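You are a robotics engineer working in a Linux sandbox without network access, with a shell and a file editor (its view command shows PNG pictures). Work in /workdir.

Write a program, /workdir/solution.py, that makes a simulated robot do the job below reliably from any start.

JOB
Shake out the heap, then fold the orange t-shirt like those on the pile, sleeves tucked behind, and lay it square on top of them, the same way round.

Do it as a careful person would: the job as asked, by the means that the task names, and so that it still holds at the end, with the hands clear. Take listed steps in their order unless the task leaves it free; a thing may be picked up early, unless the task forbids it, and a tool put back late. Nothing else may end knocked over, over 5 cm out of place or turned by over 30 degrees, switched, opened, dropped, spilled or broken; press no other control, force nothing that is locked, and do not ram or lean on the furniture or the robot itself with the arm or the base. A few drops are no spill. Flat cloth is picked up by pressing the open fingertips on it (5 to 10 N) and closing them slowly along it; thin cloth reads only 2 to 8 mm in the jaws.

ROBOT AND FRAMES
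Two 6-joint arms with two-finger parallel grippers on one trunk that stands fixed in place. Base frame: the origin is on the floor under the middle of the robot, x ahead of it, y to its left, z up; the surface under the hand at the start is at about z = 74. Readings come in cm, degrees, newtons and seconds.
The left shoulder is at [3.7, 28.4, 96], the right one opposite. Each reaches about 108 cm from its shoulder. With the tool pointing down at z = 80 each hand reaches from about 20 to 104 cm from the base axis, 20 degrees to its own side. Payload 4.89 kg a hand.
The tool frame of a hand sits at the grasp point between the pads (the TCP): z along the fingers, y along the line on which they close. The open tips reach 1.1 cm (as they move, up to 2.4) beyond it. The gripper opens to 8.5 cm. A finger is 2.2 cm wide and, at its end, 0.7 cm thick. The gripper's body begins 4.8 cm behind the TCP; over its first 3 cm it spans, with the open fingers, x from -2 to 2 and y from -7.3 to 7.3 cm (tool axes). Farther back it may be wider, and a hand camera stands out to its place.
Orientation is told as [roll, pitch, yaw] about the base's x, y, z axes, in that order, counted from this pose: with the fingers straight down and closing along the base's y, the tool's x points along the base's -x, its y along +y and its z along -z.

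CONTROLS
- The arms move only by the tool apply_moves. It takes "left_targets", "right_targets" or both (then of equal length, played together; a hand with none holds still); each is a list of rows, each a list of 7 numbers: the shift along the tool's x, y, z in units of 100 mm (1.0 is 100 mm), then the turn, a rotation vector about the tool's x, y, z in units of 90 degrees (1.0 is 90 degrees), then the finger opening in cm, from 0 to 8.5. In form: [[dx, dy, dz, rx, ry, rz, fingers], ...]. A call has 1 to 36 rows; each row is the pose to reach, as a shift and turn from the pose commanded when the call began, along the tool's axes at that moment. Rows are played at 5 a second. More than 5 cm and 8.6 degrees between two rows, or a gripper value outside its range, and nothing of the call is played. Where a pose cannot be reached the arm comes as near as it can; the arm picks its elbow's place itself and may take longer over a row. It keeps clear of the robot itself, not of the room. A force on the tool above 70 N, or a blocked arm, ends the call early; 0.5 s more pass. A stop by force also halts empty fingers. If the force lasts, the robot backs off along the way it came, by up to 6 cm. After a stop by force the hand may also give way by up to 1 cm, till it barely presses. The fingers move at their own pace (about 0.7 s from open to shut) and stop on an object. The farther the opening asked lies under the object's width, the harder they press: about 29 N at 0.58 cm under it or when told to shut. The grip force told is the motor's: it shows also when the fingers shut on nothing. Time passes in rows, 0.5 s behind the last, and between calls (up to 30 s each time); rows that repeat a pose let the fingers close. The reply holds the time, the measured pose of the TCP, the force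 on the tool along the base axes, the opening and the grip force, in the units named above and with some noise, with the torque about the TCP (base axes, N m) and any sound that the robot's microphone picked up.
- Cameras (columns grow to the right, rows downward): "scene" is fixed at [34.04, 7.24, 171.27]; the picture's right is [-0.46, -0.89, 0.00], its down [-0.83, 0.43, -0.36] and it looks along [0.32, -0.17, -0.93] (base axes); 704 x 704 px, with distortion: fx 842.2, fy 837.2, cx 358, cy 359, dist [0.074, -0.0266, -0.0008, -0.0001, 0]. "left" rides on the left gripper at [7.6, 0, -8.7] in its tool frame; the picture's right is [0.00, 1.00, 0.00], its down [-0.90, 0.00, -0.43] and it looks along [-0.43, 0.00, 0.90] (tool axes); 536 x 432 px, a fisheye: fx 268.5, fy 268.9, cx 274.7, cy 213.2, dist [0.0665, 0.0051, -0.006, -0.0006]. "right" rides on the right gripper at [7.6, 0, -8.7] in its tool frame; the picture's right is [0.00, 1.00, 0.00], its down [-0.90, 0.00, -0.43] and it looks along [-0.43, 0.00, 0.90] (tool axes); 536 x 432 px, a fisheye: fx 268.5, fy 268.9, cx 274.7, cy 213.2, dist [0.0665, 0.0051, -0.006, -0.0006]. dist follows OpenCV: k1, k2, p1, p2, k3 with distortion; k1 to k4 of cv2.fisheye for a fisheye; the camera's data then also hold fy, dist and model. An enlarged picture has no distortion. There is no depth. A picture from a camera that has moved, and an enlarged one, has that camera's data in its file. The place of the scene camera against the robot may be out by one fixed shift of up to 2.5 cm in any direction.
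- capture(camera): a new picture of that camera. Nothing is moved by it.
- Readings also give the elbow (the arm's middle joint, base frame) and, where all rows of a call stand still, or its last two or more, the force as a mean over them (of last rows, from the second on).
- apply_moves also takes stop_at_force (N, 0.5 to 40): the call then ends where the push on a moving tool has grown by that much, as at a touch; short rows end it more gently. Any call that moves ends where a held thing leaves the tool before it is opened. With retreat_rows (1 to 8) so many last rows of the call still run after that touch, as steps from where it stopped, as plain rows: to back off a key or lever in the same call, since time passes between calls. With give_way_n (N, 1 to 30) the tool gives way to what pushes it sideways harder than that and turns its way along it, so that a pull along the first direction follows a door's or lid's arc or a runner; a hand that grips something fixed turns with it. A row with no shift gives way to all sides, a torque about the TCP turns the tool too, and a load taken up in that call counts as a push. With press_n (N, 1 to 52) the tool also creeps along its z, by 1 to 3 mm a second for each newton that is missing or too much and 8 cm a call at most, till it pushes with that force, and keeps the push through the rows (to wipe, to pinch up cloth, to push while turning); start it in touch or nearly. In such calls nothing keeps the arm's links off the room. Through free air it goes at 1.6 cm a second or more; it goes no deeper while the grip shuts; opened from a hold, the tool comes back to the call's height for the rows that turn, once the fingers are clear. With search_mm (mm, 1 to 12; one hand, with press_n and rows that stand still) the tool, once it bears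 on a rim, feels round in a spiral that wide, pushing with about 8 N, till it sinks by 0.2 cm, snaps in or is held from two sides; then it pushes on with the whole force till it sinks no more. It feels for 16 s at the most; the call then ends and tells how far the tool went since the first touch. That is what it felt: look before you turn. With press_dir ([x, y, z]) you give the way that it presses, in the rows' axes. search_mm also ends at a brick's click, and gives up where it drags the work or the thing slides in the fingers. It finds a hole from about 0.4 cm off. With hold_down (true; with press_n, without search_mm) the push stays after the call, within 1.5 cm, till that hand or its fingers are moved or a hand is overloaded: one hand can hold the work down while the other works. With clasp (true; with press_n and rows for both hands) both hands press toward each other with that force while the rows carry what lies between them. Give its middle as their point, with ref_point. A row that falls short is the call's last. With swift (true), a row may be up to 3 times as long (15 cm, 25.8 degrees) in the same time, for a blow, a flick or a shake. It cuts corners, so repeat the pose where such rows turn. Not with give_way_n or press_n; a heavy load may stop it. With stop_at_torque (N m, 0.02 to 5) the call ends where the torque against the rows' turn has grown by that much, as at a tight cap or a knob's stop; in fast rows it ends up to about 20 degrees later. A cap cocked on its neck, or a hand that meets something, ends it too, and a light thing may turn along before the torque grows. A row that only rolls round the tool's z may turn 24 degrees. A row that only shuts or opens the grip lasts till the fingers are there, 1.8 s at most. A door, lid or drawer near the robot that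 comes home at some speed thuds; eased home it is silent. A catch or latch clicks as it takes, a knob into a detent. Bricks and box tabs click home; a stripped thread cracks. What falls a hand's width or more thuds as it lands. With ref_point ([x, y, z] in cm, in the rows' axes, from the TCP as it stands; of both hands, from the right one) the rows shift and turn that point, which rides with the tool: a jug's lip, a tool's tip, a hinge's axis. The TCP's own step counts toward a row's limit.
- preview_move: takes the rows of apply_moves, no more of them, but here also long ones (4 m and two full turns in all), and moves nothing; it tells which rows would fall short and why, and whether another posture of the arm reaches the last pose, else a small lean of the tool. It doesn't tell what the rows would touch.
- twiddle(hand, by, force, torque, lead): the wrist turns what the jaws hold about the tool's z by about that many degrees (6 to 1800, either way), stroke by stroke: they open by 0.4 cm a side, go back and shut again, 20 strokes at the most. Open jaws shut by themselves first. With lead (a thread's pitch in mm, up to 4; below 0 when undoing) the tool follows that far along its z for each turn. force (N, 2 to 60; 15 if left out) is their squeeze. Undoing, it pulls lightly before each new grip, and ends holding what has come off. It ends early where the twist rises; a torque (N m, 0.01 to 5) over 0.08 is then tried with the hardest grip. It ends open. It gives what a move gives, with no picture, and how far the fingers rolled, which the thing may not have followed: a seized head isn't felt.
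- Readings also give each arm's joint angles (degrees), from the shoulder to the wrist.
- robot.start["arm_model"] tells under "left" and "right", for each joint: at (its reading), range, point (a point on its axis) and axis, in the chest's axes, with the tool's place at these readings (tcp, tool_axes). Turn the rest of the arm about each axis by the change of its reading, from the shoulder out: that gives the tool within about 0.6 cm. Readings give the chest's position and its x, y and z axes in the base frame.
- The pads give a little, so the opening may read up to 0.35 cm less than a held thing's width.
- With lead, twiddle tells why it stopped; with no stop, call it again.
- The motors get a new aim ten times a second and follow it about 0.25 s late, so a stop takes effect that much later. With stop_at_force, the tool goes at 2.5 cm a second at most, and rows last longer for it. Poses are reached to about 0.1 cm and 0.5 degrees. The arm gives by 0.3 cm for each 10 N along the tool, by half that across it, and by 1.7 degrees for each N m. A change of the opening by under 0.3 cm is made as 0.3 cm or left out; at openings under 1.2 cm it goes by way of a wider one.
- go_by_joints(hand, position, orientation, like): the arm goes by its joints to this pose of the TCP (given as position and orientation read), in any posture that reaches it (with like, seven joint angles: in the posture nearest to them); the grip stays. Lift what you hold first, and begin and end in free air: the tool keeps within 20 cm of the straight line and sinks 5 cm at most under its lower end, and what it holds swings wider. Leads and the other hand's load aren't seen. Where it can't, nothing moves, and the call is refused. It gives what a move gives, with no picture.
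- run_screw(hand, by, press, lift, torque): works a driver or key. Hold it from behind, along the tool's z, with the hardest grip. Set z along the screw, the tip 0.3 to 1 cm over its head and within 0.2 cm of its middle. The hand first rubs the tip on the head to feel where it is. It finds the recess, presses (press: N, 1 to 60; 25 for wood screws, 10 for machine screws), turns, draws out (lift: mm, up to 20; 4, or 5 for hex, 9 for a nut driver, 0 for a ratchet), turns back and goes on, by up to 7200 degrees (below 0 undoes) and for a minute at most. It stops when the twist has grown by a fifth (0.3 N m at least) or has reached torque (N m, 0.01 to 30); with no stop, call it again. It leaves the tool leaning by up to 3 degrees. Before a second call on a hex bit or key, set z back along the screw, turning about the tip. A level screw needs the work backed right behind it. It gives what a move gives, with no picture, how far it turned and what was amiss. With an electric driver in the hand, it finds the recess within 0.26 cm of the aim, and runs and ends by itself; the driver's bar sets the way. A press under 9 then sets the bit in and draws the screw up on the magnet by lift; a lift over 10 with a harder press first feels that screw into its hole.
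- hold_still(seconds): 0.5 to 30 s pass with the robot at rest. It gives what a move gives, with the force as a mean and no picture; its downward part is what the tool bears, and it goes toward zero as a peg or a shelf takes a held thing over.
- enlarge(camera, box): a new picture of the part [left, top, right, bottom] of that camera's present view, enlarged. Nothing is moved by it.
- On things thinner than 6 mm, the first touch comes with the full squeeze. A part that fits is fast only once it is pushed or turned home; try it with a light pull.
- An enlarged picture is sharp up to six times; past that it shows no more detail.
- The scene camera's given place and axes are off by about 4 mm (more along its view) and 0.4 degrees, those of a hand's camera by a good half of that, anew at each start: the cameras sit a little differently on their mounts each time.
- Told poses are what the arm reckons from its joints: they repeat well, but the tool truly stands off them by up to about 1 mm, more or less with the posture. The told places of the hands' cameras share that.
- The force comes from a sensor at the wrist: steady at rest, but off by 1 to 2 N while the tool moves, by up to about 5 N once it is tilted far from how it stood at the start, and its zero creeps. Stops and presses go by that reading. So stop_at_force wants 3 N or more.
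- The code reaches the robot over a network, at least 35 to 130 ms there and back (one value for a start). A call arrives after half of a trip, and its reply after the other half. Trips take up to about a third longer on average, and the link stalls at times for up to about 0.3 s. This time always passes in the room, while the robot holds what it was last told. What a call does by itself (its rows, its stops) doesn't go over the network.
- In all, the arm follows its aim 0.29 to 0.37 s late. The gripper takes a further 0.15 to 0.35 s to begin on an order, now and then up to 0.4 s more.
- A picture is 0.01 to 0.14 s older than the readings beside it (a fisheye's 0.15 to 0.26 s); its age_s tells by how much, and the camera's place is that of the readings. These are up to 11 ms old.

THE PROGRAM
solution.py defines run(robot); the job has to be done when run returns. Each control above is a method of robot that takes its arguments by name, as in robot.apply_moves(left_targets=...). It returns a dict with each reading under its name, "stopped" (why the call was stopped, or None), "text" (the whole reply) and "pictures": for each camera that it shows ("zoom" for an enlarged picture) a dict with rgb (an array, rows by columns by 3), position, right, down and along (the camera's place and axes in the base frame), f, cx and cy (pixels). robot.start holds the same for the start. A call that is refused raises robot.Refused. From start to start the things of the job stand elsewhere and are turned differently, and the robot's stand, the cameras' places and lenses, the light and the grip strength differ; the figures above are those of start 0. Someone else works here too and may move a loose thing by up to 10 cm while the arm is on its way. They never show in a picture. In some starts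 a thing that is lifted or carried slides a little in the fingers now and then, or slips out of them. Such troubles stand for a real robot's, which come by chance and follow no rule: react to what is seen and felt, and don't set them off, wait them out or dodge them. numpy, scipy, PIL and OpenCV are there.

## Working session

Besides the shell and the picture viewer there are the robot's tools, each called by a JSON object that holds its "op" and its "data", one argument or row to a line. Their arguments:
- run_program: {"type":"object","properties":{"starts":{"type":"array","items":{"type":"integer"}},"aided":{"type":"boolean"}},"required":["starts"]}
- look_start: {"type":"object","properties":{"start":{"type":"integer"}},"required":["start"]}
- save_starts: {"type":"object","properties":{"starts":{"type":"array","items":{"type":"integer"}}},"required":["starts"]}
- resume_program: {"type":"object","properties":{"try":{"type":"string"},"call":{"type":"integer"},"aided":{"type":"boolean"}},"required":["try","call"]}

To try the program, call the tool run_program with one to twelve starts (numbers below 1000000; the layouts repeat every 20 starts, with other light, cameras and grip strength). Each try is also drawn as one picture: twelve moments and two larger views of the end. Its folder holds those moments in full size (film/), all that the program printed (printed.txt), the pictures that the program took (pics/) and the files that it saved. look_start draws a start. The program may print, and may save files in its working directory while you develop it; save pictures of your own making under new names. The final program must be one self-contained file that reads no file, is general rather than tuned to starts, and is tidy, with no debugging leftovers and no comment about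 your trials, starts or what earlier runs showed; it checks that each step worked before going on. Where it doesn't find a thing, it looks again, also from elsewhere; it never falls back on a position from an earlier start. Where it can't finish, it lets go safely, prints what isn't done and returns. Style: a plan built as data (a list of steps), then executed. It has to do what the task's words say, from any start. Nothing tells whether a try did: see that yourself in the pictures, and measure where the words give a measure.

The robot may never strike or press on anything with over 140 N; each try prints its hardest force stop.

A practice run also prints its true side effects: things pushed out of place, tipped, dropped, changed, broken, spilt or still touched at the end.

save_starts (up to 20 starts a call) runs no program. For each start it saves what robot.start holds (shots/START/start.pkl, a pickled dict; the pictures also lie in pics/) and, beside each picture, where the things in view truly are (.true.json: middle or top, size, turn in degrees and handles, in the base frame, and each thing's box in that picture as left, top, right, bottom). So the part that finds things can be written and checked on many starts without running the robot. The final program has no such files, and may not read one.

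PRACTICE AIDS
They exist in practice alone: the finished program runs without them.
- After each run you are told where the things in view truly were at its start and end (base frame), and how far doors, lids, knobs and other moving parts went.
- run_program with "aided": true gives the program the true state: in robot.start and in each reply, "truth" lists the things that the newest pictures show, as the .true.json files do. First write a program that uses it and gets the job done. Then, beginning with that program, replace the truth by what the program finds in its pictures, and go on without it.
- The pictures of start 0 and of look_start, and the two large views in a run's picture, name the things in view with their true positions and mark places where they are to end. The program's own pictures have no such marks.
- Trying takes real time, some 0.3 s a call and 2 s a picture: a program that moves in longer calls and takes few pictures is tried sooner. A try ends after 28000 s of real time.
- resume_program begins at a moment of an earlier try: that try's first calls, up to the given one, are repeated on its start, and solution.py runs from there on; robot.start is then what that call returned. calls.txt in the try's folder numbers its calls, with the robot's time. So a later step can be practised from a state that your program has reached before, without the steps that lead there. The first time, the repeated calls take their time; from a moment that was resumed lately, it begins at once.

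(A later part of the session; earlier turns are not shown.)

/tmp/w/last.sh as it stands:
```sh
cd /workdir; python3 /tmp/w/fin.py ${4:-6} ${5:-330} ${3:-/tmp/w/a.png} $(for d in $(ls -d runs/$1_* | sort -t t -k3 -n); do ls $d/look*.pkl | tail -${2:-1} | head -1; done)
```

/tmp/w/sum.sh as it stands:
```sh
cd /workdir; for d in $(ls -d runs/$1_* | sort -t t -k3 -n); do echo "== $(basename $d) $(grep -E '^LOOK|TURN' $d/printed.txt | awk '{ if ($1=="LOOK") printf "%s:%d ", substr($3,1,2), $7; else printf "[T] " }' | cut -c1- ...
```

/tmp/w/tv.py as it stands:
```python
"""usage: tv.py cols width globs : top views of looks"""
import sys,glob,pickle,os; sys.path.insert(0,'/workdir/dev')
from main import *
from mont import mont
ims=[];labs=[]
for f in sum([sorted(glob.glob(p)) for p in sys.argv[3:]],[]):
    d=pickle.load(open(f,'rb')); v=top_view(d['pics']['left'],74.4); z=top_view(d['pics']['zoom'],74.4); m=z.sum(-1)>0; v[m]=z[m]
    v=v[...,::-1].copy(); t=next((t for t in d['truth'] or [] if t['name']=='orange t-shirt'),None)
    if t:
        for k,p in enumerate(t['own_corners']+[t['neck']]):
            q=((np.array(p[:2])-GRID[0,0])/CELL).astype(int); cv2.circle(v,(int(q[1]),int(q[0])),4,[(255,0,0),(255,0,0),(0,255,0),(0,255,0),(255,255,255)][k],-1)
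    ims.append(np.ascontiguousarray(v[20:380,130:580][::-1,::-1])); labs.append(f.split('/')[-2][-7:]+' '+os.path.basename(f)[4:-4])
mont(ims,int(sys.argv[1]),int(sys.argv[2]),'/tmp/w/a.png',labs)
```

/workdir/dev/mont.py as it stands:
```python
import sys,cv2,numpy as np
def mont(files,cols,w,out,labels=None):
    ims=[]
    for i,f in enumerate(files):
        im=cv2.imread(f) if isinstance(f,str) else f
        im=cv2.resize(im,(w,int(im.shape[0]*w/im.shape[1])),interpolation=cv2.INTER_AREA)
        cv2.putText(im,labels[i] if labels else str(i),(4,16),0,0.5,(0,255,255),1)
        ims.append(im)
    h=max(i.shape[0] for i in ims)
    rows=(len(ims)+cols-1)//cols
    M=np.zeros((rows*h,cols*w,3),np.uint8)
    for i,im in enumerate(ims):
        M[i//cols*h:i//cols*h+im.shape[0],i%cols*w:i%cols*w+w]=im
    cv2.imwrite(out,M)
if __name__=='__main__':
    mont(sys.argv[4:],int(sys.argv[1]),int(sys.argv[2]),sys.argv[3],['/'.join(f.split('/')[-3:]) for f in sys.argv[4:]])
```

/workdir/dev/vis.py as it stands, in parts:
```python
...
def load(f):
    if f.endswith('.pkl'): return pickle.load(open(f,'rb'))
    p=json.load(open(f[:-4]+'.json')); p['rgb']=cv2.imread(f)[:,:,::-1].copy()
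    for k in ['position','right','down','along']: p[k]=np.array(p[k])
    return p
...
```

{"op": "run_program", "data": {
  "starts": [139,136,124,132,125,134,129,127,120,126,131,138],
  "aided": true
}}

```text
start 139: the program ran to its end; ended at 331 s after 138 calls; force stops 0; side effects: none; picture: runs/040_start139/film.png
truly, at the start (base frame, cm): orange t-shirt middle [53.2, -21.7, 78.4], its own corners (two of the hem, then the upper outer ends) [[43.8, -22.5, 74.4], [54.3, -19.9, 74.2], [45.2, -34.3, 75.2], [46.3, -15.8, 74.1]], the middle of its top edge [64.1, -24.9, 74.5], 12% lying open; folded orange t-shirt middle [43.8, -59.8, 76.9], turned -88.0 degrees; folded orange t-shirt middle [45.4, -59.2, 74.9], turned -90.0 degrees
truly, at the end (base frame, cm): orange t-shirt middle [42.9, -58.5, 79.4], its own corners (two of the hem, then the upper outer ends) [[57.7, -59.7, 78.1], [57.6, -60.6, 78.1], [49.1, -57.4, 79.0], [49.7, -58.9, 78.9]], the middle of its top edge [59.1, -56.9, 78.5], 24% lying open

start 136: the program ran to its end; ended at 353 s after 148 calls; force stops 0; side effects: none; picture: runs/040_start136/film.png
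truly, at the start (base frame, cm): orange t-shirt middle [53.3, -24.2, 79.4], its own corners (two of the hem, then the upper outer ends) [[45.0, -20.2, 74.2], [47.5, -22.0, 74.2], [44.4, -29.0, 76.6], [45.5, -28.3, 74.1]], the middle of its top edge [56.2, -25.1, 82.7], 10% lying open; folded orange t-shirt middle [44.2, -58.3, 76.9], turned -94.0 degrees; folded orange t-shirt middle [45.8, -58.4, 74.9], turned -96.0 degrees
truly, at the end (base frame, cm): orange t-shirt middle [42.4, -58.6, 79.2], its own corners (two of the hem, then the upper outer ends) [[58.1, -59.1, 78.1], [55.0, -62.6, 78.1], [47.0, -52.7, 78.0], [46.8, -58.8, 78.4]], the middle of its top edge [59.5, -57.9, 78.4], 27% lying open

start 124: the program ran to its end; ended at 280 s after 118 calls; force stops 0; side effects: none; picture: runs/040_start124/film.png
truly, at the start (base frame, cm): orange t-shirt middle [64.8, -23.8, 79.4], its own corners (two of the hem, then the upper outer ends) [[73.0, -27.7, 74.2], [70.5, -25.9, 74.2], [73.6, -18.9, 76.6], [72.5, -19.7, 74.1]], the middle of its top edge [61.8, -22.8, 82.7], 10% lying open; folded orange t-shirt middle [51.7, -54.5, 76.9], turned -93.0 degrees; folded orange t-shirt middle [53.4, -54.7, 74.9], turned -96.0 degrees
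truly, at the end (base frame, cm): orange t-shirt middle [50.0, -54.9, 79.4], its own corners (two of the hem, then the upper outer ends) [[64.3, -56.6, 78.1], [61.5, -59.6, 79.5], [53.5, -53.8, 79.1], [57.6, -52.1, 78.8]], the middle of its top edge [66.8, -56.1, 78.1], 26% lying open

start 132: the program ran to its end; ended at 299 s after 128 calls; force stops 0; side effects: none; picture: runs/040_start132/film.png
truly, at the start (base frame, cm): orange t-shirt middle [58.3, -19.2, 79.4], its own corners (two of the hem, then the upper outer ends) [[50.0, -15.2, 74.2], [52.5, -17.0, 74.2], [49.4, -24.0, 76.6], [50.5, -23.3, 74.1]], the middle of its top edge [61.2, -20.1, 82.7], 10% lying open; folded orange t-shirt middle [45.6, -52.0, 76.9], turned -98.0 degrees; folded orange t-shirt middle [47.2, -52.0, 74.9], turned -101.0 degrees; white shirt tub middle [89.4, -54.9, 78.2], turned -91.0 degrees
truly, at the end (base frame, cm): orange t-shirt middle [44.6, -53.4, 79.3], its own corners (two of the hem, then the upper outer ends) [[55.9, -54.8, 78.9], [58.6, -62.0, 78.1], [51.4, -49.0, 78.0], [48.0, -55.5, 78.4]], the middle of its top edge [61.8, -53.3, 78.2], 28% lying open

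start 125: the program ran to its end; ended at 309 s after 128 calls; force stops 0; side effects: none; picture: runs/040_start125/film.png
truly, at the start (base frame, cm): orange t-shirt middle [59.8, -13.8, 79.4], its own corners (two of the hem, then the upper outer ends) [[68.0, -17.7, 74.2], [65.5, -15.9, 74.2], [68.6, -8.9, 76.6], [67.5, -9.7, 74.1]], the middle of its top edge [56.8, -12.8, 82.7], 10% lying open; folded orange t-shirt middle [47.6, -44.6, 76.9], turned -75.0 degrees; folded orange t-shirt middle [48.8, -43.5, 74.9], turned -78.0 degrees
truly, at the end (base frame, cm): orange t-shirt middle [47.1, -44.3, 79.2], its own corners (two of the hem, then the upper outer ends) [[62.1, -36.8, 78.1], [60.1, -44.0, 78.0], [49.5, -36.0, 78.2], [55.6, -44.9, 79.4]], the middle of its top edge [63.8, -40.9, 78.1], 27% lying open

start 134: the program ran to its end; ended at 384 s after 164 calls; force stops 0; side effects: none; picture: runs/040_start134/film.png
truly, at the start (base frame, cm): orange t-shirt middle [53.2, -9.2, 79.4], its own corners (two of the hem, then the upper outer ends) [[45.0, -5.2, 74.2], [47.5, -7.0, 74.2], [44.4, -14.0, 76.6], [45.5, -13.3, 74.1]], the middle of its top edge [56.2, -10.2, 82.7], 10% lying open; white shirt tub middle [84.0, -41.7, 78.2], turned -86.0 degrees; folded orange t-shirt middle [41.9, -42.1, 76.9], turned -88.0 degrees; folded orange t-shirt middle [43.6, -41.6, 74.9], turned -91.0 degrees
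truly, at the end (base frame, cm): orange t-shirt middle [41.5, -42.5, 79.6], its own corners (two of the hem, then the upper outer ends) [[52.7, -41.7, 79.7], [48.8, -47.3, 78.7], [47.6, -36.4, 78.1], [52.0, -43.1, 79.2]], the middle of its top edge [59.4, -40.7, 78.1], 28% lying open

start 129: the program ran to its end; ended at 311 s after 128 calls; force stops 0; side effects: none; picture: runs/040_start129/film.png
truly, at the start (base frame, cm): orange t-shirt middle [54.8, -13.8, 79.4], its own corners (two of the hem, then the upper outer ends) [[63.0, -17.7, 74.2], [60.5, -15.9, 74.2], [63.6, -8.9, 76.6], [62.5, -9.7, 74.1]], the middle of its top edge [51.8, -12.8, 82.7], 10% lying open; folded orange t-shirt middle [41.1, -46.8, 76.9], turned -90.0 degrees; folded orange t-shirt middle [42.8, -46.4, 74.9], turned -93.0 degrees; white shirt tub middle [80.8, -49.4, 78.2], turned -82.0 degrees
truly, at the end (base frame, cm): orange t-shirt middle [40.7, -46.2, 79.1], its own corners (two of the hem, then the upper outer ends) [[54.8, -44.4, 78.1], [51.7, -51.3, 78.6], [47.4, -39.7, 78.0], [48.5, -49.2, 78.5]], the middle of its top edge [58.1, -47.0, 78.1], 28% lying open

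start 127: the program ran to its end; ended at 585 s after 239 calls; force stops 1, the hardest at 72 N; side effects: none; picture: runs/040_start127/film.png
truly, at the start (base frame, cm): orange t-shirt middle [53.2, -14.2, 79.4], its own corners (two of the hem, then the upper outer ends) [[45.0, -10.2, 74.2], [47.5, -12.0, 74.2], [44.4, -19.0, 76.6], [45.5, -18.3, 74.1]], the middle of its top edge [56.2, -15.2, 82.7], 10% lying open; white shirt tub middle [79.1, -49.5, 78.2], turned -88.0 degrees; folded orange t-shirt middle [41.3, -49.3, 76.9], turned -93.0 degrees; folded orange t-shirt middle [43.0, -49.4, 74.9], turned -95.0 degrees
truly, at the end (base frame, cm): orange t-shirt middle [51.1, -1.2, 74.6], its own corners (two of the hem, then the upper outer ends) [[22.6, 23.6, 75.3], [23.2, -21.6, 75.6], [65.1, -32.5, 74.8], [67.1, 21.6, 74.1]], the middle of its top edge [80.1, -2.9, 74.2], 78% lying open

start 120: the program ran to its end; ended at 486 s after 206 calls; force stops 0; side effects: none; picture: runs/040_start120/film.png
truly, at the start (base frame, cm): orange t-shirt middle [58.2, -6.7, 78.4], its own corners (two of the hem, then the upper outer ends) [[48.8, -7.6, 74.4], [59.2, -4.9, 74.2], [50.1, -19.3, 75.2], [51.3, -0.8, 74.1]], the middle of its top edge [69.1, -9.9, 74.5], 12% lying open; folded orange t-shirt middle [50.4, -45.7, 76.9], turned -88.0 degrees; folded orange t-shirt middle [52.0, -45.1, 74.9], turned -90.0 degrees
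truly, at the end (base frame, cm): orange t-shirt middle [48.9, -47.2, 79.3], its own corners (two of the hem, then the upper outer ends) [[60.6, -46.5, 78.7], [61.3, -50.2, 78.3], [54.0, -40.0, 78.0], [52.8, -45.7, 78.6]], the middle of its top edge [66.3, -44.9, 78.1], 27% lying open

start 126: the program ran to its end; ended at 453 s after 188 calls; force stops 0; side effects: none; picture: runs/040_start126/film.png
truly, at the start (base frame, cm): orange t-shirt middle [59.8, -13.8, 79.4], its own corners (two of the hem, then the upper outer ends) [[68.0, -17.7, 74.2], [65.5, -15.9, 74.2], [68.6, -8.9, 76.6], [67.5, -9.7, 74.1]], the middle of its top edge [56.8, -12.8, 82.7], 10% lying open; folded orange t-shirt middle [45.6, -45.0, 76.9], turned -92.0 degrees; folded orange t-shirt middle [47.3, -44.9, 74.9], turned -95.0 degrees
truly, at the end (base frame, cm): orange t-shirt middle [44.8, -46.6, 79.4], its own corners (two of the hem, then the upper outer ends) [[59.4, -46.8, 78.5], [56.5, -50.8, 78.3], [49.3, -39.2, 78.2], [48.8, -47.3, 78.4]], the middle of its top edge [61.6, -45.7, 78.1], 26% lying open

start 131: the program ran to its end; ended at 598 s after 244 calls; force stops 0; side effects: none; picture: runs/040_start131/film.png
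truly, at the start (base frame, cm): orange t-shirt middle [59.8, -13.8, 79.4], its own corners (two of the hem, then the upper outer ends) [[68.0, -17.8, 74.2], [65.5, -16.0, 74.2], [68.6, -9.0, 76.6], [67.5, -9.7, 74.1]], the middle of its top edge [56.8, -12.8, 82.7], 10% lying open; folded orange t-shirt middle [44.7, -44.8, 76.9], turned -88.0 degrees; folded orange t-shirt middle [46.4, -44.3, 74.9], turned -91.0 degrees
truly, at the end (base frame, cm): orange t-shirt middle [43.9, -45.7, 79.2], its own corners (two of the hem, then the upper outer ends) [[55.1, -45.3, 78.1], [58.2, -52.7, 78.1], [51.3, -41.7, 78.1], [51.1, -47.2, 78.4]], the middle of its top edge [61.5, -44.8, 78.1], 28% lying open

start 138: the program ran to its end; ended at 306 s after 130 calls; force stops 0; side effects: none; picture: runs/040_start138/film.png
truly, at the start (base frame, cm): orange t-shirt middle [64.9, -21.2, 78.4], its own corners (two of the hem, then the upper outer ends) [[74.2, -20.4, 74.4], [63.8, -23.1, 74.2], [72.9, -8.7, 75.2], [71.7, -27.2, 74.1]], the middle of its top edge [53.9, -18.1, 74.5], 12% lying open; folded orange t-shirt middle [53.3, -51.6, 76.9], turned -99.0 degrees; folded orange t-shirt middle [54.8, -51.5, 74.9], turned -102.0 degrees
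truly, at the end (base frame, cm): orange t-shirt middle [51.7, -52.4, 79.7], its own corners (two of the hem, then the upper outer ends) [[50.6, -42.6, 78.1], [62.1, -58.2, 79.4], [59.4, -54.0, 79.2], [55.7, -49.2, 80.0]], the middle of its top edge [70.2, -54.6, 78.1], 26% lying open
```

```bash
cd /workdir; sh /tmp/w/sum.sh 040 "ONPILE|FLAW|Could|While|Error|Not done" | cut -c1-230; python3 /tmp/w/lt.py 040 | tr -d "'"; python3 /tmp/w/hf.py 040 | tr -d "'"; sh /tmp/w/last.sh 040 1 /tmp/w/a.png 4 440
```

```text
== 040_start120 sh:424 sh:976 sh:890 op:1360 sh:1359 sh:946 sh:1098 op:1424 la:2605 la:1935 la:2401 la:2957 la:2565 la:3000 fo:1722 tu:1334 fi:1190 fi:958 
Could not pull the shirt open: the shirt stays bunched
ONPILE mid [-1.2 -0.7] turn 1.7 edge [14.5 14.7 14.  13.6 13.4 13.2] box 35.8 x 35.9 stack 35.9 x 36.2 bare 1.4 out 0.8 crease 7.6
ONPILE mid [-1.1  0.2] turn 2.6 edge [14.4 14.5 14.3 13.9 13.6 13.4] box 28.4 x 35.8 stack 28.3 x 35.8 bare 1.0 out 0.6 crease 1.1
== 040_start124 sh:387 sh:905 sh:806 op:2180 la:2593 la:2946 fo:1672 tu:1280 fi:1119 fi:902 
ONPILE mid [ 0.1 -0.8] turn -1.1 edge [13.9 13.6 13.3 13.3 12.6 12.3] box 34.0 x 35.1 stack 34.0 x 35.3 bare 1.0 out 0.3 crease 6.6
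ONPILE mid [-0.5 -0.6] turn -1.6 edge [13.4 13.3 13.  13.  12.9 12.8] box 26.9 x 35.3 stack 27.1 x 35.2 bare 1.0 out 0.3 crease 0.4
== 040_start125 sh:360 sh:790 sh:882 op:1796 la:2963 [T] la:1149 la:2943 fo:1730 tu:1303 fi:1129 fi:912 
ONPILE mid [-1.7  0.2] turn 1.3 edge [12.9 12.8 12.3 11.5 11.7 11.7] box 34.3 x 35.4 stack 34.4 x 36.0 bare 1.0 out 0.8 crease 0.6
ONPILE mid [-0.6  0.5] turn 1.1 edge [13.1 13.1 13.  13.  13.2 13.4] box 27.1 x 35.3 stack 27.1 x 35.6 bare 1.0 out 0.8 crease 0.2
== 040_start126 sh:362 sh:884 sh:974 op:1941 la:2668 la:2846 la:2593 la:2846 la:2585 la:2963 [T] la:1677 la:2824 fo:1729 tu:1329 fi:1143 fi:911 
ONPILE mid [-1.   0.1] turn 0.7 edge [14.8 14.6 14.1 13.4 13.1 12.7] box 35.2 x 34.4 stack 35.2 x 35.2 bare 1.0 out 0.7 crease 0.8
ONPILE mid [-1.   0.4] turn 0.4 edge [15.2 14.7 13.9 13.4 13.2 12.7] box 27.7 x 34.2 stack 27.7 x 34.7 bare 1.0 out 0.7 crease 0.3
== 040_start127 sh:380 sh:971 sh:1236 op:2220 la:2841 la:2523 la:2842 [T] la:1614 la:2693 fo:1759 tu:1318 fi:1197 sh:161 sh:731 sh:980 op:2178 la:2372 la:2962 [T] la:1575 la:2703 
ONPILE mid [-1.2 -1.1] turn 0.1 edge [13.4 13.8 13.7 13.4 13.1 13. ] box 35.5 x 36.4 stack 35.5 x 36.6 bare 0.5 out 0.8 crease 17.9
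Could not tuck the left side and sleeve behind and lay the shirt down: stopped in row 1 (left hand): the held thing left the tool; the commanded pose is now the measured one
Could not lay it flat and face up: stopped in row 3 (right hand): the force on the tool passed its limit at 72 N (the readings are from after the stop); the commanded pose is now the measured one
Not done: lay it flat and face up; fold the lower half behind; tuck the right side and sleeve behind; bring the folded side over the pile; draw it to the pile's edge; tuck the left side and sleeve beh
== 040_start129 sh:365 sh:977 sh:991 op:2624 la:3080 [T] la:1743 la:2959 fo:1728 tu:1316 fi:1168 fi:958 
ONPILE mid [-2.2 -0.4] turn -1.3 edge [12.5 12.3 11.8 11.4 11.7 11.5] box 34.9 x 36.3 stack 34.9 x 36.5 bare 1.0 out 0.5 crease 1.2
FLAW the right side is not straight
ONPILE mid [-0.4  0.3] turn -3.1 edge [14.1 14.2 14.1 13.7 13.9 13. ] box 27.7 x 36.5 stack 27.7 x 36.5 bare 1.0 out 1.2 crease 0.5
== 040_start131 sh:365 sh:811 sh:793 op:1644 [T] la:1503 la:3094 [T] la:1253 la:3033 fo:1664 tu:1258 sh:1271 sh:720 sh:1089 op:2196 la:2511 la:3082 [T] la:1639 la:2847 fo:1709 tu:1404 fi:1204 fi:974 
Could not tuck the right side and sleeve behind: the fold came undone
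ONPILE mid [-1.1  0.2] turn -1.9 edge [14.  14.4 14.1 14.2 14.4 14.5] box 36.2 x 35.9 stack 36.2 x 36.2 bare 1.0 out 0.7 crease 0.9
ONPILE mid [-0.3  0.6] turn -0.2 edge [14.2 14.7 14.8 14.8 15.1 15.7] box 28.7 x 35.9 stack 28.7 x 36.2 bare 1.0 out 0.7 crease 0.4
== 040_start132 sh:386 sh:883 sh:986 op:2421 la:3012 [T] la:1761 la:2962 fo:1695 tu:1323 fi:1156 fi:945 
ONPILE mid [-1.1 -0.5] turn 0.3 edge [13.3 13.5 13.6 13.4 13.3 13.3] box 35.4 x 34.9 stack 35.4 x 34.9 bare 1.0 out 0.4 crease 2.6
ONPILE mid [-0.1  0.6] turn 4.3 edge [15.5 15.3 15.1 15.1 15.1 15.2] box 28.6 x 34.5 stack 28.6 x 34.9 bare 1.4 out 0.5 crease 1.1
== 040_start134 sh:387 sh:953 sh:1064 op:2600 la:2462 la:2958 [T] la:1495 la:2894 la:2847 la:3023 fo:1780 tu:1389 fi:1221 fi:972 
FLAW the fold is not at the pile's length
ONPILE mid [-1.5 -0.2] turn -0.8 edge [14.2 13.7 13.4 12.6 12.8 12.1] box 35.2 x 36.9 stack 35.2 x 36.9 bare 0.5 out 0.7 crease 3.1
ONPILE mid [-0.3  0.3] turn -0.7 edge [14.2 14.2 13.9 13.6 13.4 13.3] box 27.5 x 37.6 stack 27.4 x 37.5 bare 1.1 out 1.0 crease 0.9
== 040_start136 sh:391 sh:910 sh:1047 op:2284 la:2504 la:3067 [T] la:1768 la:2972 fo:1717 tu:1341 fi:1134 fi:1171 fi:934 
ONPILE mid [ 2.2 -1.5] turn 1.3 edge [15.6 15.5 15.5 15.7 14.6 14.3] box 34.4 x 35.4 stack 34.5 x 36.2 bare 2.0 out 0.3 crease 4.8
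ONPILE mid [-0.4 -1. ] turn 4.5 edge [14.1 14.5 14.5 14.2 14.2 14. ] box 35.9 x 35.2 stack 35.9 x 35.6 bare 1.8 out 0.5 crease 6.9
ONPILE mid [ 0.3 -0.5] turn 3.0 edge [14.7 15.3 15.1 14.7 14.6 14.4] box 28.3 x 35.3 stack 28.2 x 35.4 bare 1.6 out 0.5 crease 1.6
== 040_start138 sh:428 sh:924 sh:1055 op:2569 la:2835 la:2494 la:2945 fo:1742 tu:1342 fi:1157 fi:923 
ONPILE mid [-0.3  0.3] turn 0.7 edge [13.1 12.8 12.9 13.  13.2 13.3] box 34.3 x 36.8 stack 34.3 x 36.7 bare 1.5 out 0.7 crease 7.4
ONPILE mid [-0.7  0.6] turn 0.6 edge [12.7 12.6 12.9 13.5 13.5 13.6] box 26.4 x 37.2 stack 27.1 x 37.1 bare 1.1 out 0.7 crease 1.6
== 040_start139 sh:418 sh:1124 sh:1018 op:1806 la:2708 la:2530 la:2998 fo:1692 tu:1315 fi:988 fi:1094 fi:845 
ONPILE mid [ 4.2 -1.2] turn 0.8 edge [11.2 12.3 12.7 12.6 13.3 13.2] box 29.4 x 35.5 stack 34.4 x 35.1 bare 6.0 out 0.5 crease 16.4
ONPILE mid [-0.5 -0.6] turn 3.2 edge [10.7 11.8 12.4 12.  12.4 12.5] box 33.4 x 35.5 stack 34.2 x 35.5 bare 2.0 out 0.7 crease 8.4
FLAW the right side is not straight
ONPILE mid [ 0.6 -0.7] turn 3.2 edge [11.3 12.1 12.5 12.9 13.  13.3] box 25.4 x 35.0 stack 27.2 x 35.2 bare 2.5 out 1.3 crease 5.4
FLAW it has not the pile's size
FLAW it is not smooth
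040_start120 34.7 RT far [0.68] [-5. 11.] | [-1.2 -0.7] turn 1.7 pin [8.8 8.5] far [0.68] near [0.29] hem [-1. 11.]
040_start124 34.0 RT far [0.68] [-4. 10.] | [ 0.1 -0.8] turn -1.1 pin [8.6 8. ] far [0.72] near [0.72] hem [-1. 13.]
040_start125 34.0 RT far [0.69] [-2. 12.] | [-1.7  0.2] turn 1.3 pin [8.1 9.1] far [1.25] near [0.49] hem [ 4. 16.]
040_start126 33.6 RT far [0.72] [-5. 11.] | [-1.   0.1] turn 0.7 pin [8.5 8.8] far [0.56] near [0.24] hem [-1. 13.]
040_start127 35.1 RT far [0.70] [-6.  9.] | [-1.2 -1.1] turn 0.1 pin [8.7 8.4] far [1.28] near [0.03] hem [18.  7.]
040_start129 35.1 RT far [0.64] [-4. 11.] | [-2.2 -0.4] turn -1.3 pin [7.7 8.9] far [0.64] near [0.35] hem [ 3. 14.]
040_start131 34.9 RT far [0.71] [-9. 13.] | [-1.1  0.2] turn -1.9 pin [8.7 9.4] far [0.82] near [0.41] hem [-1. 10.]
040_start132 33.8 RT far [0.76] [-8. 15.] | [-1.1 -0.5] turn 0.3 pin [8.6 8.3] far [0.56] near [0.32] hem [-1. 11.]
040_start134 36.4 RT far [0.57] [-5.  7.] | [-1.5 -0.2] turn -0.8 pin [8.5 9.8] far [0.73] near [0.29] hem [ 0. 11.]
040_start136 34.3 RT far [0.72] [-3. 12.] | [-0.4 -1. ] turn 4.5 pin [8.7 8. ] far [0.68] near [0.36] hem [ 1. 15.]
040_start138 35.4 RT far [0.77] [-5. 10.] | [-0.3  0.3] turn 0.7 pin [8.8 9.8] far [1.01] near [0.63] hem [ 8. -4.]
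040_start139 34.7 RT far [0.66] [-1. 14.] | [-0.5 -0.6] turn 3.2 pin [8.7 8.6] far [0.73] near [0.35] hem [ 0. 14.]
040_start120 plen 35.8 neck 88.6 len 59.2 pinch-depth 32.9 [0.51, 0.40] 1 -> depth 35.3 vis-true neck 0.0 true neck 69.6 foldx 34.3 hem [-7.2 -8.4]
040_start124 plen 35.6 neck 91.5 len 60.8 pinch-depth 31.9 [0.52, 0.33] 1 -> depth 34.5 vis-true neck 0.6 true neck 69.7 foldx 35.8 hem [-3.8 -4.3]
040_start125 plen 35.5 neck 85.3 len 59.5 pinch-depth 33.7 [0.40, 0.40] 1 -> depth 34.3 vis-true neck -0.3 true neck 69.3 foldx 34.7 hem [-4.4 -6.2]
040_start126 plen 35.5 neck 84.0 len 55.8 pinch-depth 32.8 [0.48, 0.52] 1 -> depth 33.8 vis-true neck 0.4 true neck 69.0 foldx 35.6 hem [-4.7 -7.3]
040_start127 plen 35.6 neck 79.7 len 56.0 pinch-depth 33.8 [0.38, 0.48] 1 -> depth 35.4 vis-true neck -0.2 true neck 70.6 foldx 35.0 hem [-10.9  -7.9]
040_start129 plen 35.9 neck 83.1 len 58.6 pinch-depth 33.9 [0.52, 0.55] 1 -> depth 35.3 vis-true neck -0.1 true neck 70.4 foldx 35.0 hem [ -9.7 -10.6]
040_start131 plen 35.8 neck 88.1 len 63.2 pinch-depth 32.9 [0.31, 0.65] 1 -> depth 32.9 vis-true neck 0.6 true neck 68.4 foldx 36.1 hem [-0.8 -3.4]
040_start131 plen 35.8 neck 87.7 len 59.7 pinch-depth 33.4 [0.41, 0.37] 1 -> depth 35.0 vis-true neck 0.3 true neck 70.0 foldx 35.3 hem [-9.9 -4.8]
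040_start132 plen 35.7 neck 87.3 len 61.8 pinch-depth 32.9 [0.28, 0.36] 1 -> depth 34.0 vis-true neck 0.1 true neck 69.1 foldx 35.2 hem [-7.2 -6. ]
040_start134 plen 36.1 neck 82.8 len 58.6 pinch-depth 33.8 [0.57, 0.47] 1 -> depth 36.8 vis-true neck -0.1 true neck 70.9 foldx 34.0 hem [-10.7 -11.2]
040_start136 plen 35.9 neck 82.7 len 60.1 pinch-depth 33.2 [0.40, 0.40] 1 -> depth 34.4 vis-true neck 0.3 true neck 69.2 foldx 35.1 hem [-7.6 -7.7]
040_start138 plen 35.9 neck 90.2 len 58.4 pinch-depth 33.9 [0.63, 0.45] 1 -> depth 35.8 vis-true neck -0.5 true neck 70.4 foldx 34.1 hem [ -9. -10.]
040_start139 plen 35.8 neck 82.9 len 58.3 pinch-depth 32.9 [0.35, 0.32] 1 -> depth 34.8 vis-true neck 0.3 true neck 69.2 foldx 34.7 hem [-5.6 -5.9]
[[ 1.    0.54 -0.55]
 [ 0.54  1.   -0.55]
 [-0.55 -0.55  1.  ]] [33.22307692 34.79230769 26.00384615] [0.55456684 0.94662277 2.23025193]
```

View /tmp/w/a.png

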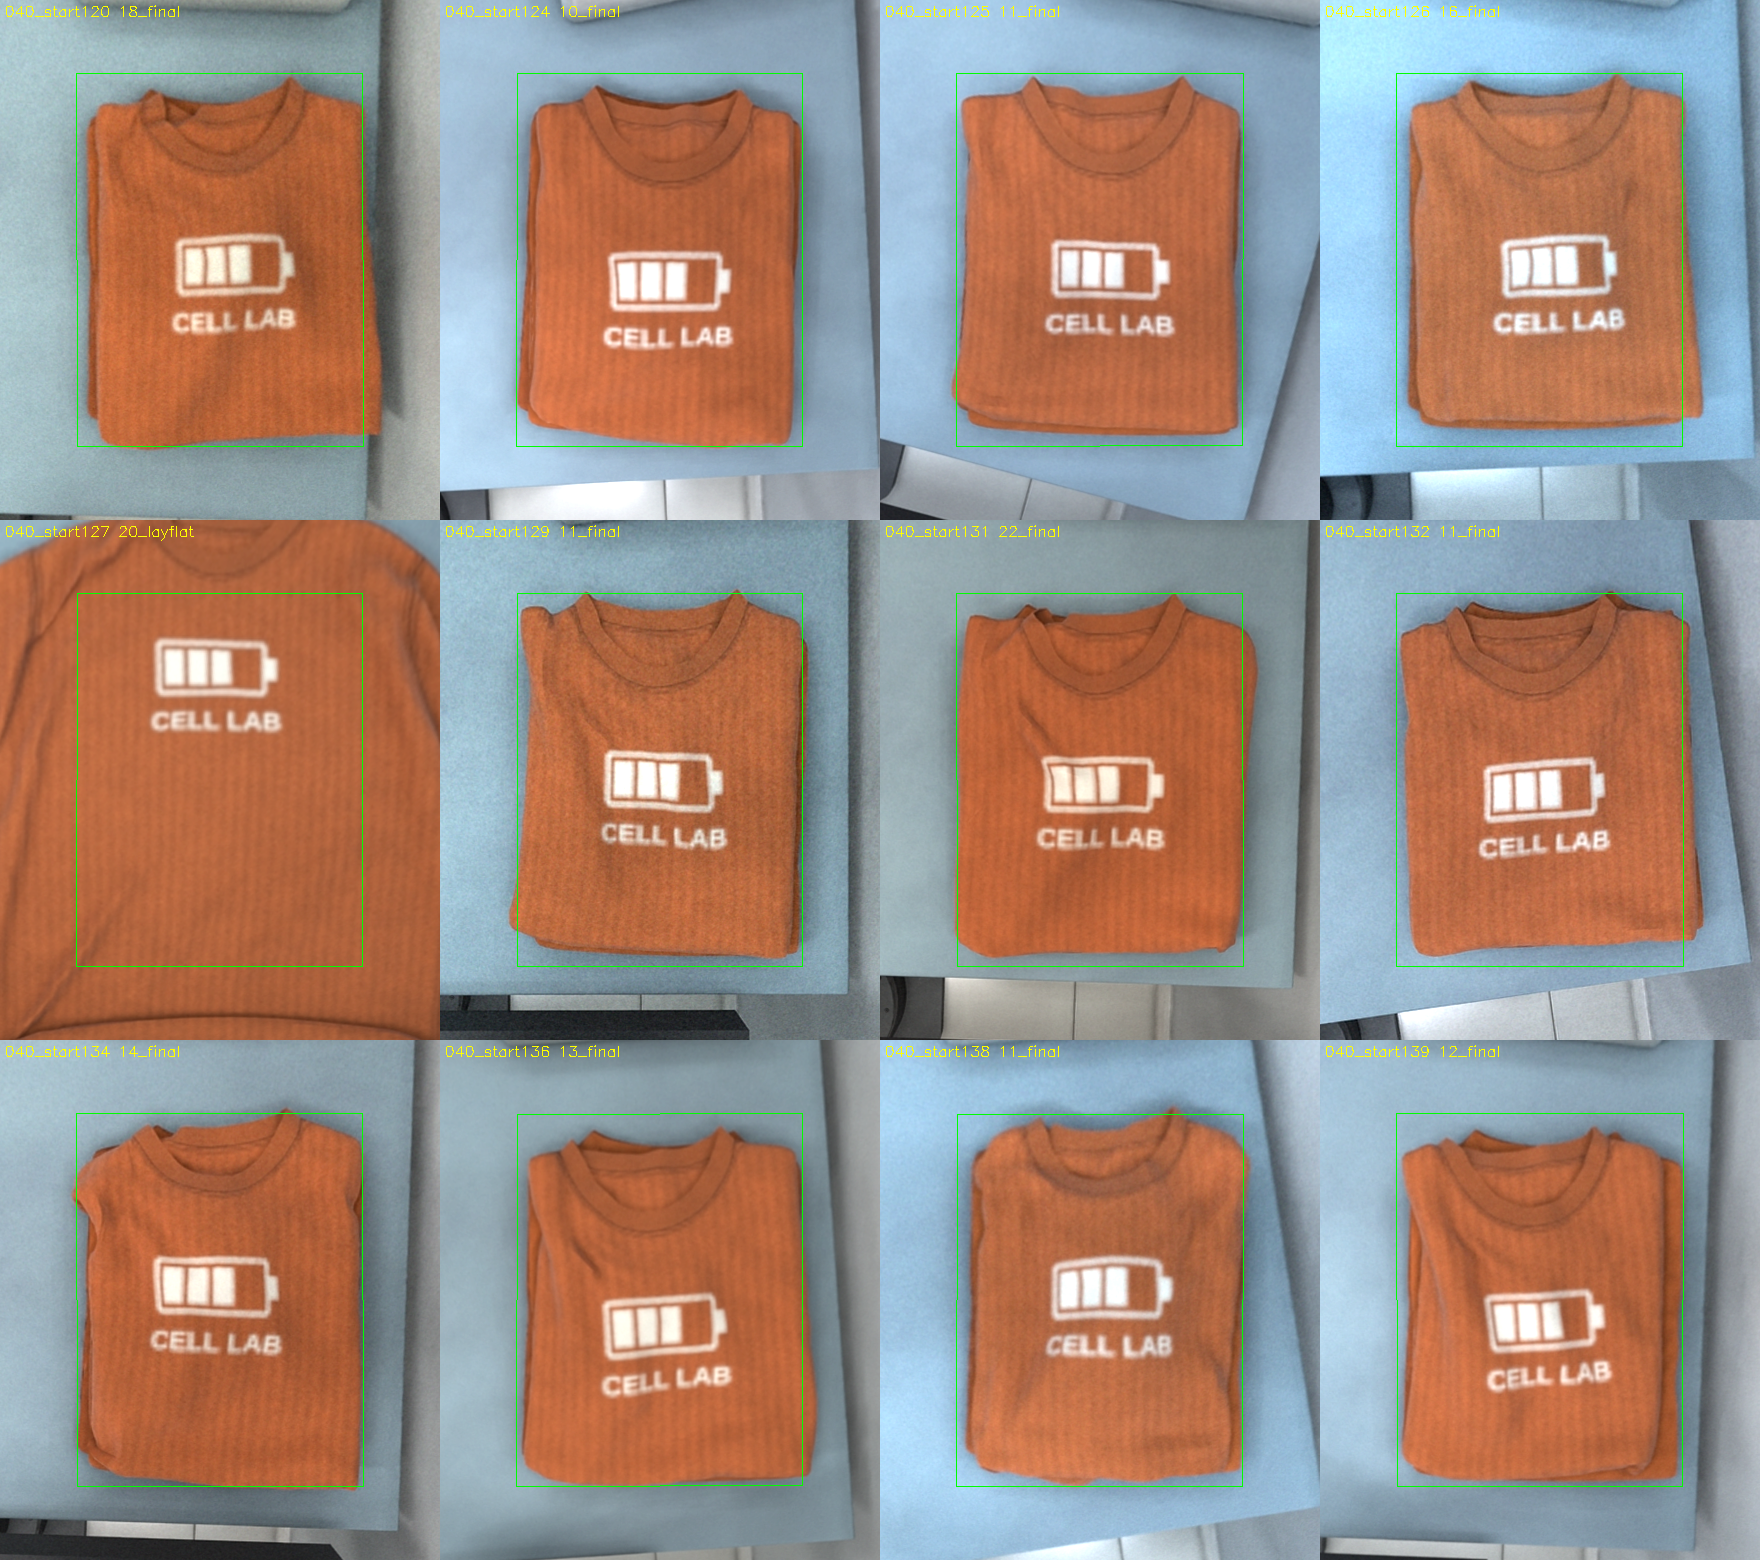

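```bash
cd /workdir; grep -B6 -A3 "Could not" runs/040_start127/printed.txt | cut -c1-330; grep -h FOLDS runs/040_start1{39,31,38,29,25,24}/printed.txt | cut -c1-110; python3 - <<'E'
import pickle,glob
for d in sorted(glob.glob('/workdir/runs/040_*')):
    o=[]
    for f in sorted(glob.glob(d+'/look*.pkl'))[-6:]:
        p=pickle.load(open(f,'rb'))['pile']; o.append('%s %.1fx%.1f'%(f.split('_')[-1][:2],p['width'],p['length']))
    print(d[-3:],*o)
E
python3 /tmp/w/tv.py 4 440 runs/040_start127/look{09,20}* runs/040_start131/look{09,10}* runs/040_start139/look{08,09}*  runs/040_start120/look04*
```

```text
ONPILE mid [-1.2 -1.1] turn 0.1 edge [13.4 13.8 13.7 13.4 13.1 13. ] box 35.5 x 36.4 stack 35.5 x 36.6 bare 0.5 out 0.8 crease 17.9
STEP tuck the left side and sleeve behind and lay the shirt down call 143 t 339.1
   #144 rows 18 t 344.0 +4.9 real 3 L [27.4, -35.9, 87.6] [-2, -18, -108] o4.06 F[-1.1, -0.1, -0.3] R [49.9, -41.6, 87.2] [0, 0, 20] o7.20 F[0.1, -0.1, 0.4]  
   #145 rows 4 t 345.6 +1.6 real 4 L [24.5, -37.1, 80.9] [-2, -18, -108] o4.13 F[-1.2, 0.1, 1.8] R [48.8, -38.2, 80.2] [0, 0, 20] o7.20 F[0.2, 0.4, 0.7]  
   #146 rows 8 t 348.9 +3.3 real 42 L [26.4, -37.9, 80.9] [-2, -18, -109] o0.03 F[-2.5, 2.4, 8.6] R [50.1, -41.5, 80.7] [0, 0, 20] o1.28 F[-1.1, 1.8, 11.2] {'press_n': 7} 
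   #147 rows 1 t 350.6 +1.7 real 24 L [26.4, -37.9, 83.5] [-2, -18, -109] o0.00 F[-1.1, 0.2, 0.1]  stopped in row 1 (left hand): the held thing left the tool; the commanded pose is now the 
Could not tuck the left side and sleeve behind and lay the shirt down: stopped in row 1 (left hand): the held thing left the tool; the commanded pose is now the measured one
   #148 rows 3 t 352.0 +1.4 real 20 L [26.4, -38.0, 83.3] [-2, -18, -109] o4.48 F[-1.0, 0.3, 0.3]  
   #149 rows 20 t 356.7 +4.7 real 51 L [50.0, 30.0, 132.1] [0, 0, -109] o4.48 F[-0.1, 0.0, 0.4]  
   #150 rows 3 t 358.1 +1.4 real 12 R [50.1, -41.6, 80.6] [0, 0, 20] o4.51 F[-0.3, 0.6, 2.7]  
--
   #230 rows 21 t 565.5 +5.1 real 41 L [24.6, 20.8, 77.9] [1, 11, -39] o0.51 F[0.0, -1.4, 1.0] R [24.4, -21.3, 78.1] [0, 12, 47] o0.48 F[0.0, 2.7, 0.2]  
   #231 rows 7 t 567.7 +2.2 real 13 L [25.6, 20.1, 88.7] [1, 11, -39] o4.32 F[-0.9, 0.2, 0.1] R [25.6, -20.0, 88.7] [0, 11, 47] o4.29 F[-1.1, 0.3, -0.7]  
   #232 rows 15 t 571.5 +3.8 real 3 L [42.1, 17.8, 143.9] [0, -8, 0] o8.51 F[-0.3, 0.1, -0.2] R [42.1, -18.1, 143.9] [0, -8, 0] o8.48 F[-0.3, 0.3, 0.9]  
LOOK 20 layflat call 235 area 2703.9375 ([[22.6, 23.6, 75.3], [23.2, -21.6, 75.6], [65.1, -32.5, 74.8], [67.2, 21.5, 74.1]], [80.1, -2.9, 74.2], 0.78, 77.9)
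   #236 rows 15 t 576.1 +4.6 real 3 L [69.2, 23.5, 83.7] [0, 0, -24] o4.99 F[-0.3, -0.2, 0.2] R [65.5, -31.5, 83.7] [0, 0, 28] o5.06 F[-0.2, 0.8, 1.3]  
   #237 rows 3 t 577.7 +1.6 real 6 L [69.3, 23.8, 76.8] [0, 0, -24] o4.99 F[-0.4, -0.4, 0.9] R [66.2, -31.8, 79.8] [-7, -1, 27] o5.09 F[-1.4, 1.9, 3.7]  stopped in row 3 (right hand): the force on the tool passed its limit at 72 N (the reading
Could not lay it flat and face up: stopped in row 3 (right hand): the force on the tool passed its limit at 72 N (the readings are from after the stop); the commanded pose is now the measured one
   #238 rows 13 t 581.1 +3.4 real 8 L [50.2, 30.0, 132.0] [0, 0, -24] o4.99 F[-0.2, -0.1, 0.1]  
   #239 rows 13 t 584.5 +3.4 real 2 R [50.0, -30.1, 132.0] [0, 0, 28] o4.96 F[-0.6, 0.4, 0.5]  
Not done: lay it flat and face up; fold the lower half behind; tuck the right side and sleeve behind; bring the folded side over the pile; draw it to the pile's edge; tuck the left side and sleeve behind and lay the shirt down; see that it lies square on the pile
FOLDS depth 34.8 [69.5  0.3] -1.0 edges [[-25.0, -24.6, -25.8, -27.3, -28.4, -29.9, -25.8, -22.0], [23.2, 23.0
FOLDS depth 34.7 [69.3 -0.3] -0.9 edges [[-13.5, -13.7, -13.6, -13.8, -14.0, -14.2, -13.9, -14.1], [23.4, 23.5
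FOLDS depth 32.9 [69.   5.2] -1.3 edges [[-24.7, -24.9, -26.8, -28.7, -29.3, -30.0, -26.7], [23.0, 22.8, 24.2,
FOLDS depth 35.0 [70.3  3.7] -0.0 edges [[-23.0, -22.8, -24.0, -24.0, -26.0, -27.7, -23.2, -20.2], [25.7, 25.4
FOLDS depth 34.9 [70.3  4.5] -1.4 edges [[-15.9, -15.8, -15.7, -15.6, -15.8, -15.7, -15.8, -15.7], [23.8, 23.6
FOLDS depth 35.8 [69.9  2. ] 0.9 edges [[-24.1, -24.1, -24.0, -28.3, -27.3, -29.4, -29.9, -22.8], [23.3, 23.3,
FOLDS depth 35.4 [69.6  1.3] 1.1 edges [[-13.3, -13.6, -13.4, -14.0, -14.3, -14.1, -14.2, -13.6], [23.4, 23.9,
FOLDS depth 35.3 [70.3  3.4] -0.9 edges [[-25.5, -24.9, -24.9, -26.5, -28.0, -29.4, -29.4, -22.8], [23.4, 23.3
FOLDS depth 35.1 [70.1  2.8] -0.0 edges [[-12.1, -12.6, -12.9, -13.1, -13.4, -13.4, -13.1, -13.4], [24.0, 23.8
FOLDS depth 34.3 [69.   9.4] -0.8 edges [[-25.2, -25.2, -27.9, -29.1, -29.2, -28.9, -27.4, -23.6], [23.0, 23.3
FOLDS depth 34.0 [68.8  8.2] -0.9 edges [[-13.0, -13.2, -13.1, -13.1, -12.8, -12.9, -12.9, -12.8], [23.4, 23.7
FOLDS depth 34.5 [70.3  1. ] 0.3 edges [[-24.7, -24.9, -25.5, -26.0, -27.0, -28.8, -25.5, -24.1], [23.0, 22.7,
FOLDS depth 34.0 [70.4  0.1] -0.1 edges [[-13.5, -13.9, -13.7, -13.7, -13.7, -13.4, -13.4, -13.4], [23.2, 23.0
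120 la 28.4x35.4 la 28.4x35.4 fo 28.4x35.4 tu 28.4x35.4 fi 27.9x35.8 fi 27.9x35.8
124 la 28.6x35.3 la 28.5x35.1 fo 28.6x35.2 tu 28.6x35.3 fi 27.6x35.5 fi 27.6x35.5
125 la 28.2x35.2 la 28.2x35.2 fo 28.2x35.4 tu 28.2x35.3 fi 27.8x35.5 fi 27.8x35.5
126 la 28.0x35.0 la 28.0x35.0 fo 28.0x35.0 tu 28.0x35.0 fi 27.5x35.5 fi 27.5x35.5
127 sh 28.7x35.4 op 28.4x35.4 la 28.7x35.4 la 28.7x35.4 la 28.7x35.4 la 28.7x35.4
129 la 28.5x35.6 la 28.5x35.5 fo 28.5x35.6 tu 28.5x35.6 fi 27.9x35.9 fi 27.9x35.9
131 la 28.4x35.6 la 28.4x35.4 fo 28.4x35.4 tu 28.4x35.4 fi 27.9x35.7 fi 27.9x35.7
132 la 28.5x35.3 la 28.4x35.3 fo 28.4x35.3 tu 28.4x35.3 fi 27.8x35.7 fi 27.8x35.7
134 la 28.4x35.7 la 28.4x35.7 fo 28.4x35.7 tu 28.4x35.7 fi 27.9x36.1 fi 27.9x36.1
136 la 29.1x35.6 fo 29.1x35.6 tu 29.1x35.7 fi 28.0x35.9 fi 28.0x35.9 fi 28.0x35.9
138 la 28.3x35.1 la 28.3x35.3 fo 28.3x35.3 tu 28.3x35.3 fi 27.9x35.9 fi 27.9x35.9
139 la 28.9x35.4 fo 28.9x35.4 tu 28.9x35.4 fi 27.9x35.8 fi 27.9x35.8 fi 27.9x35.8
```

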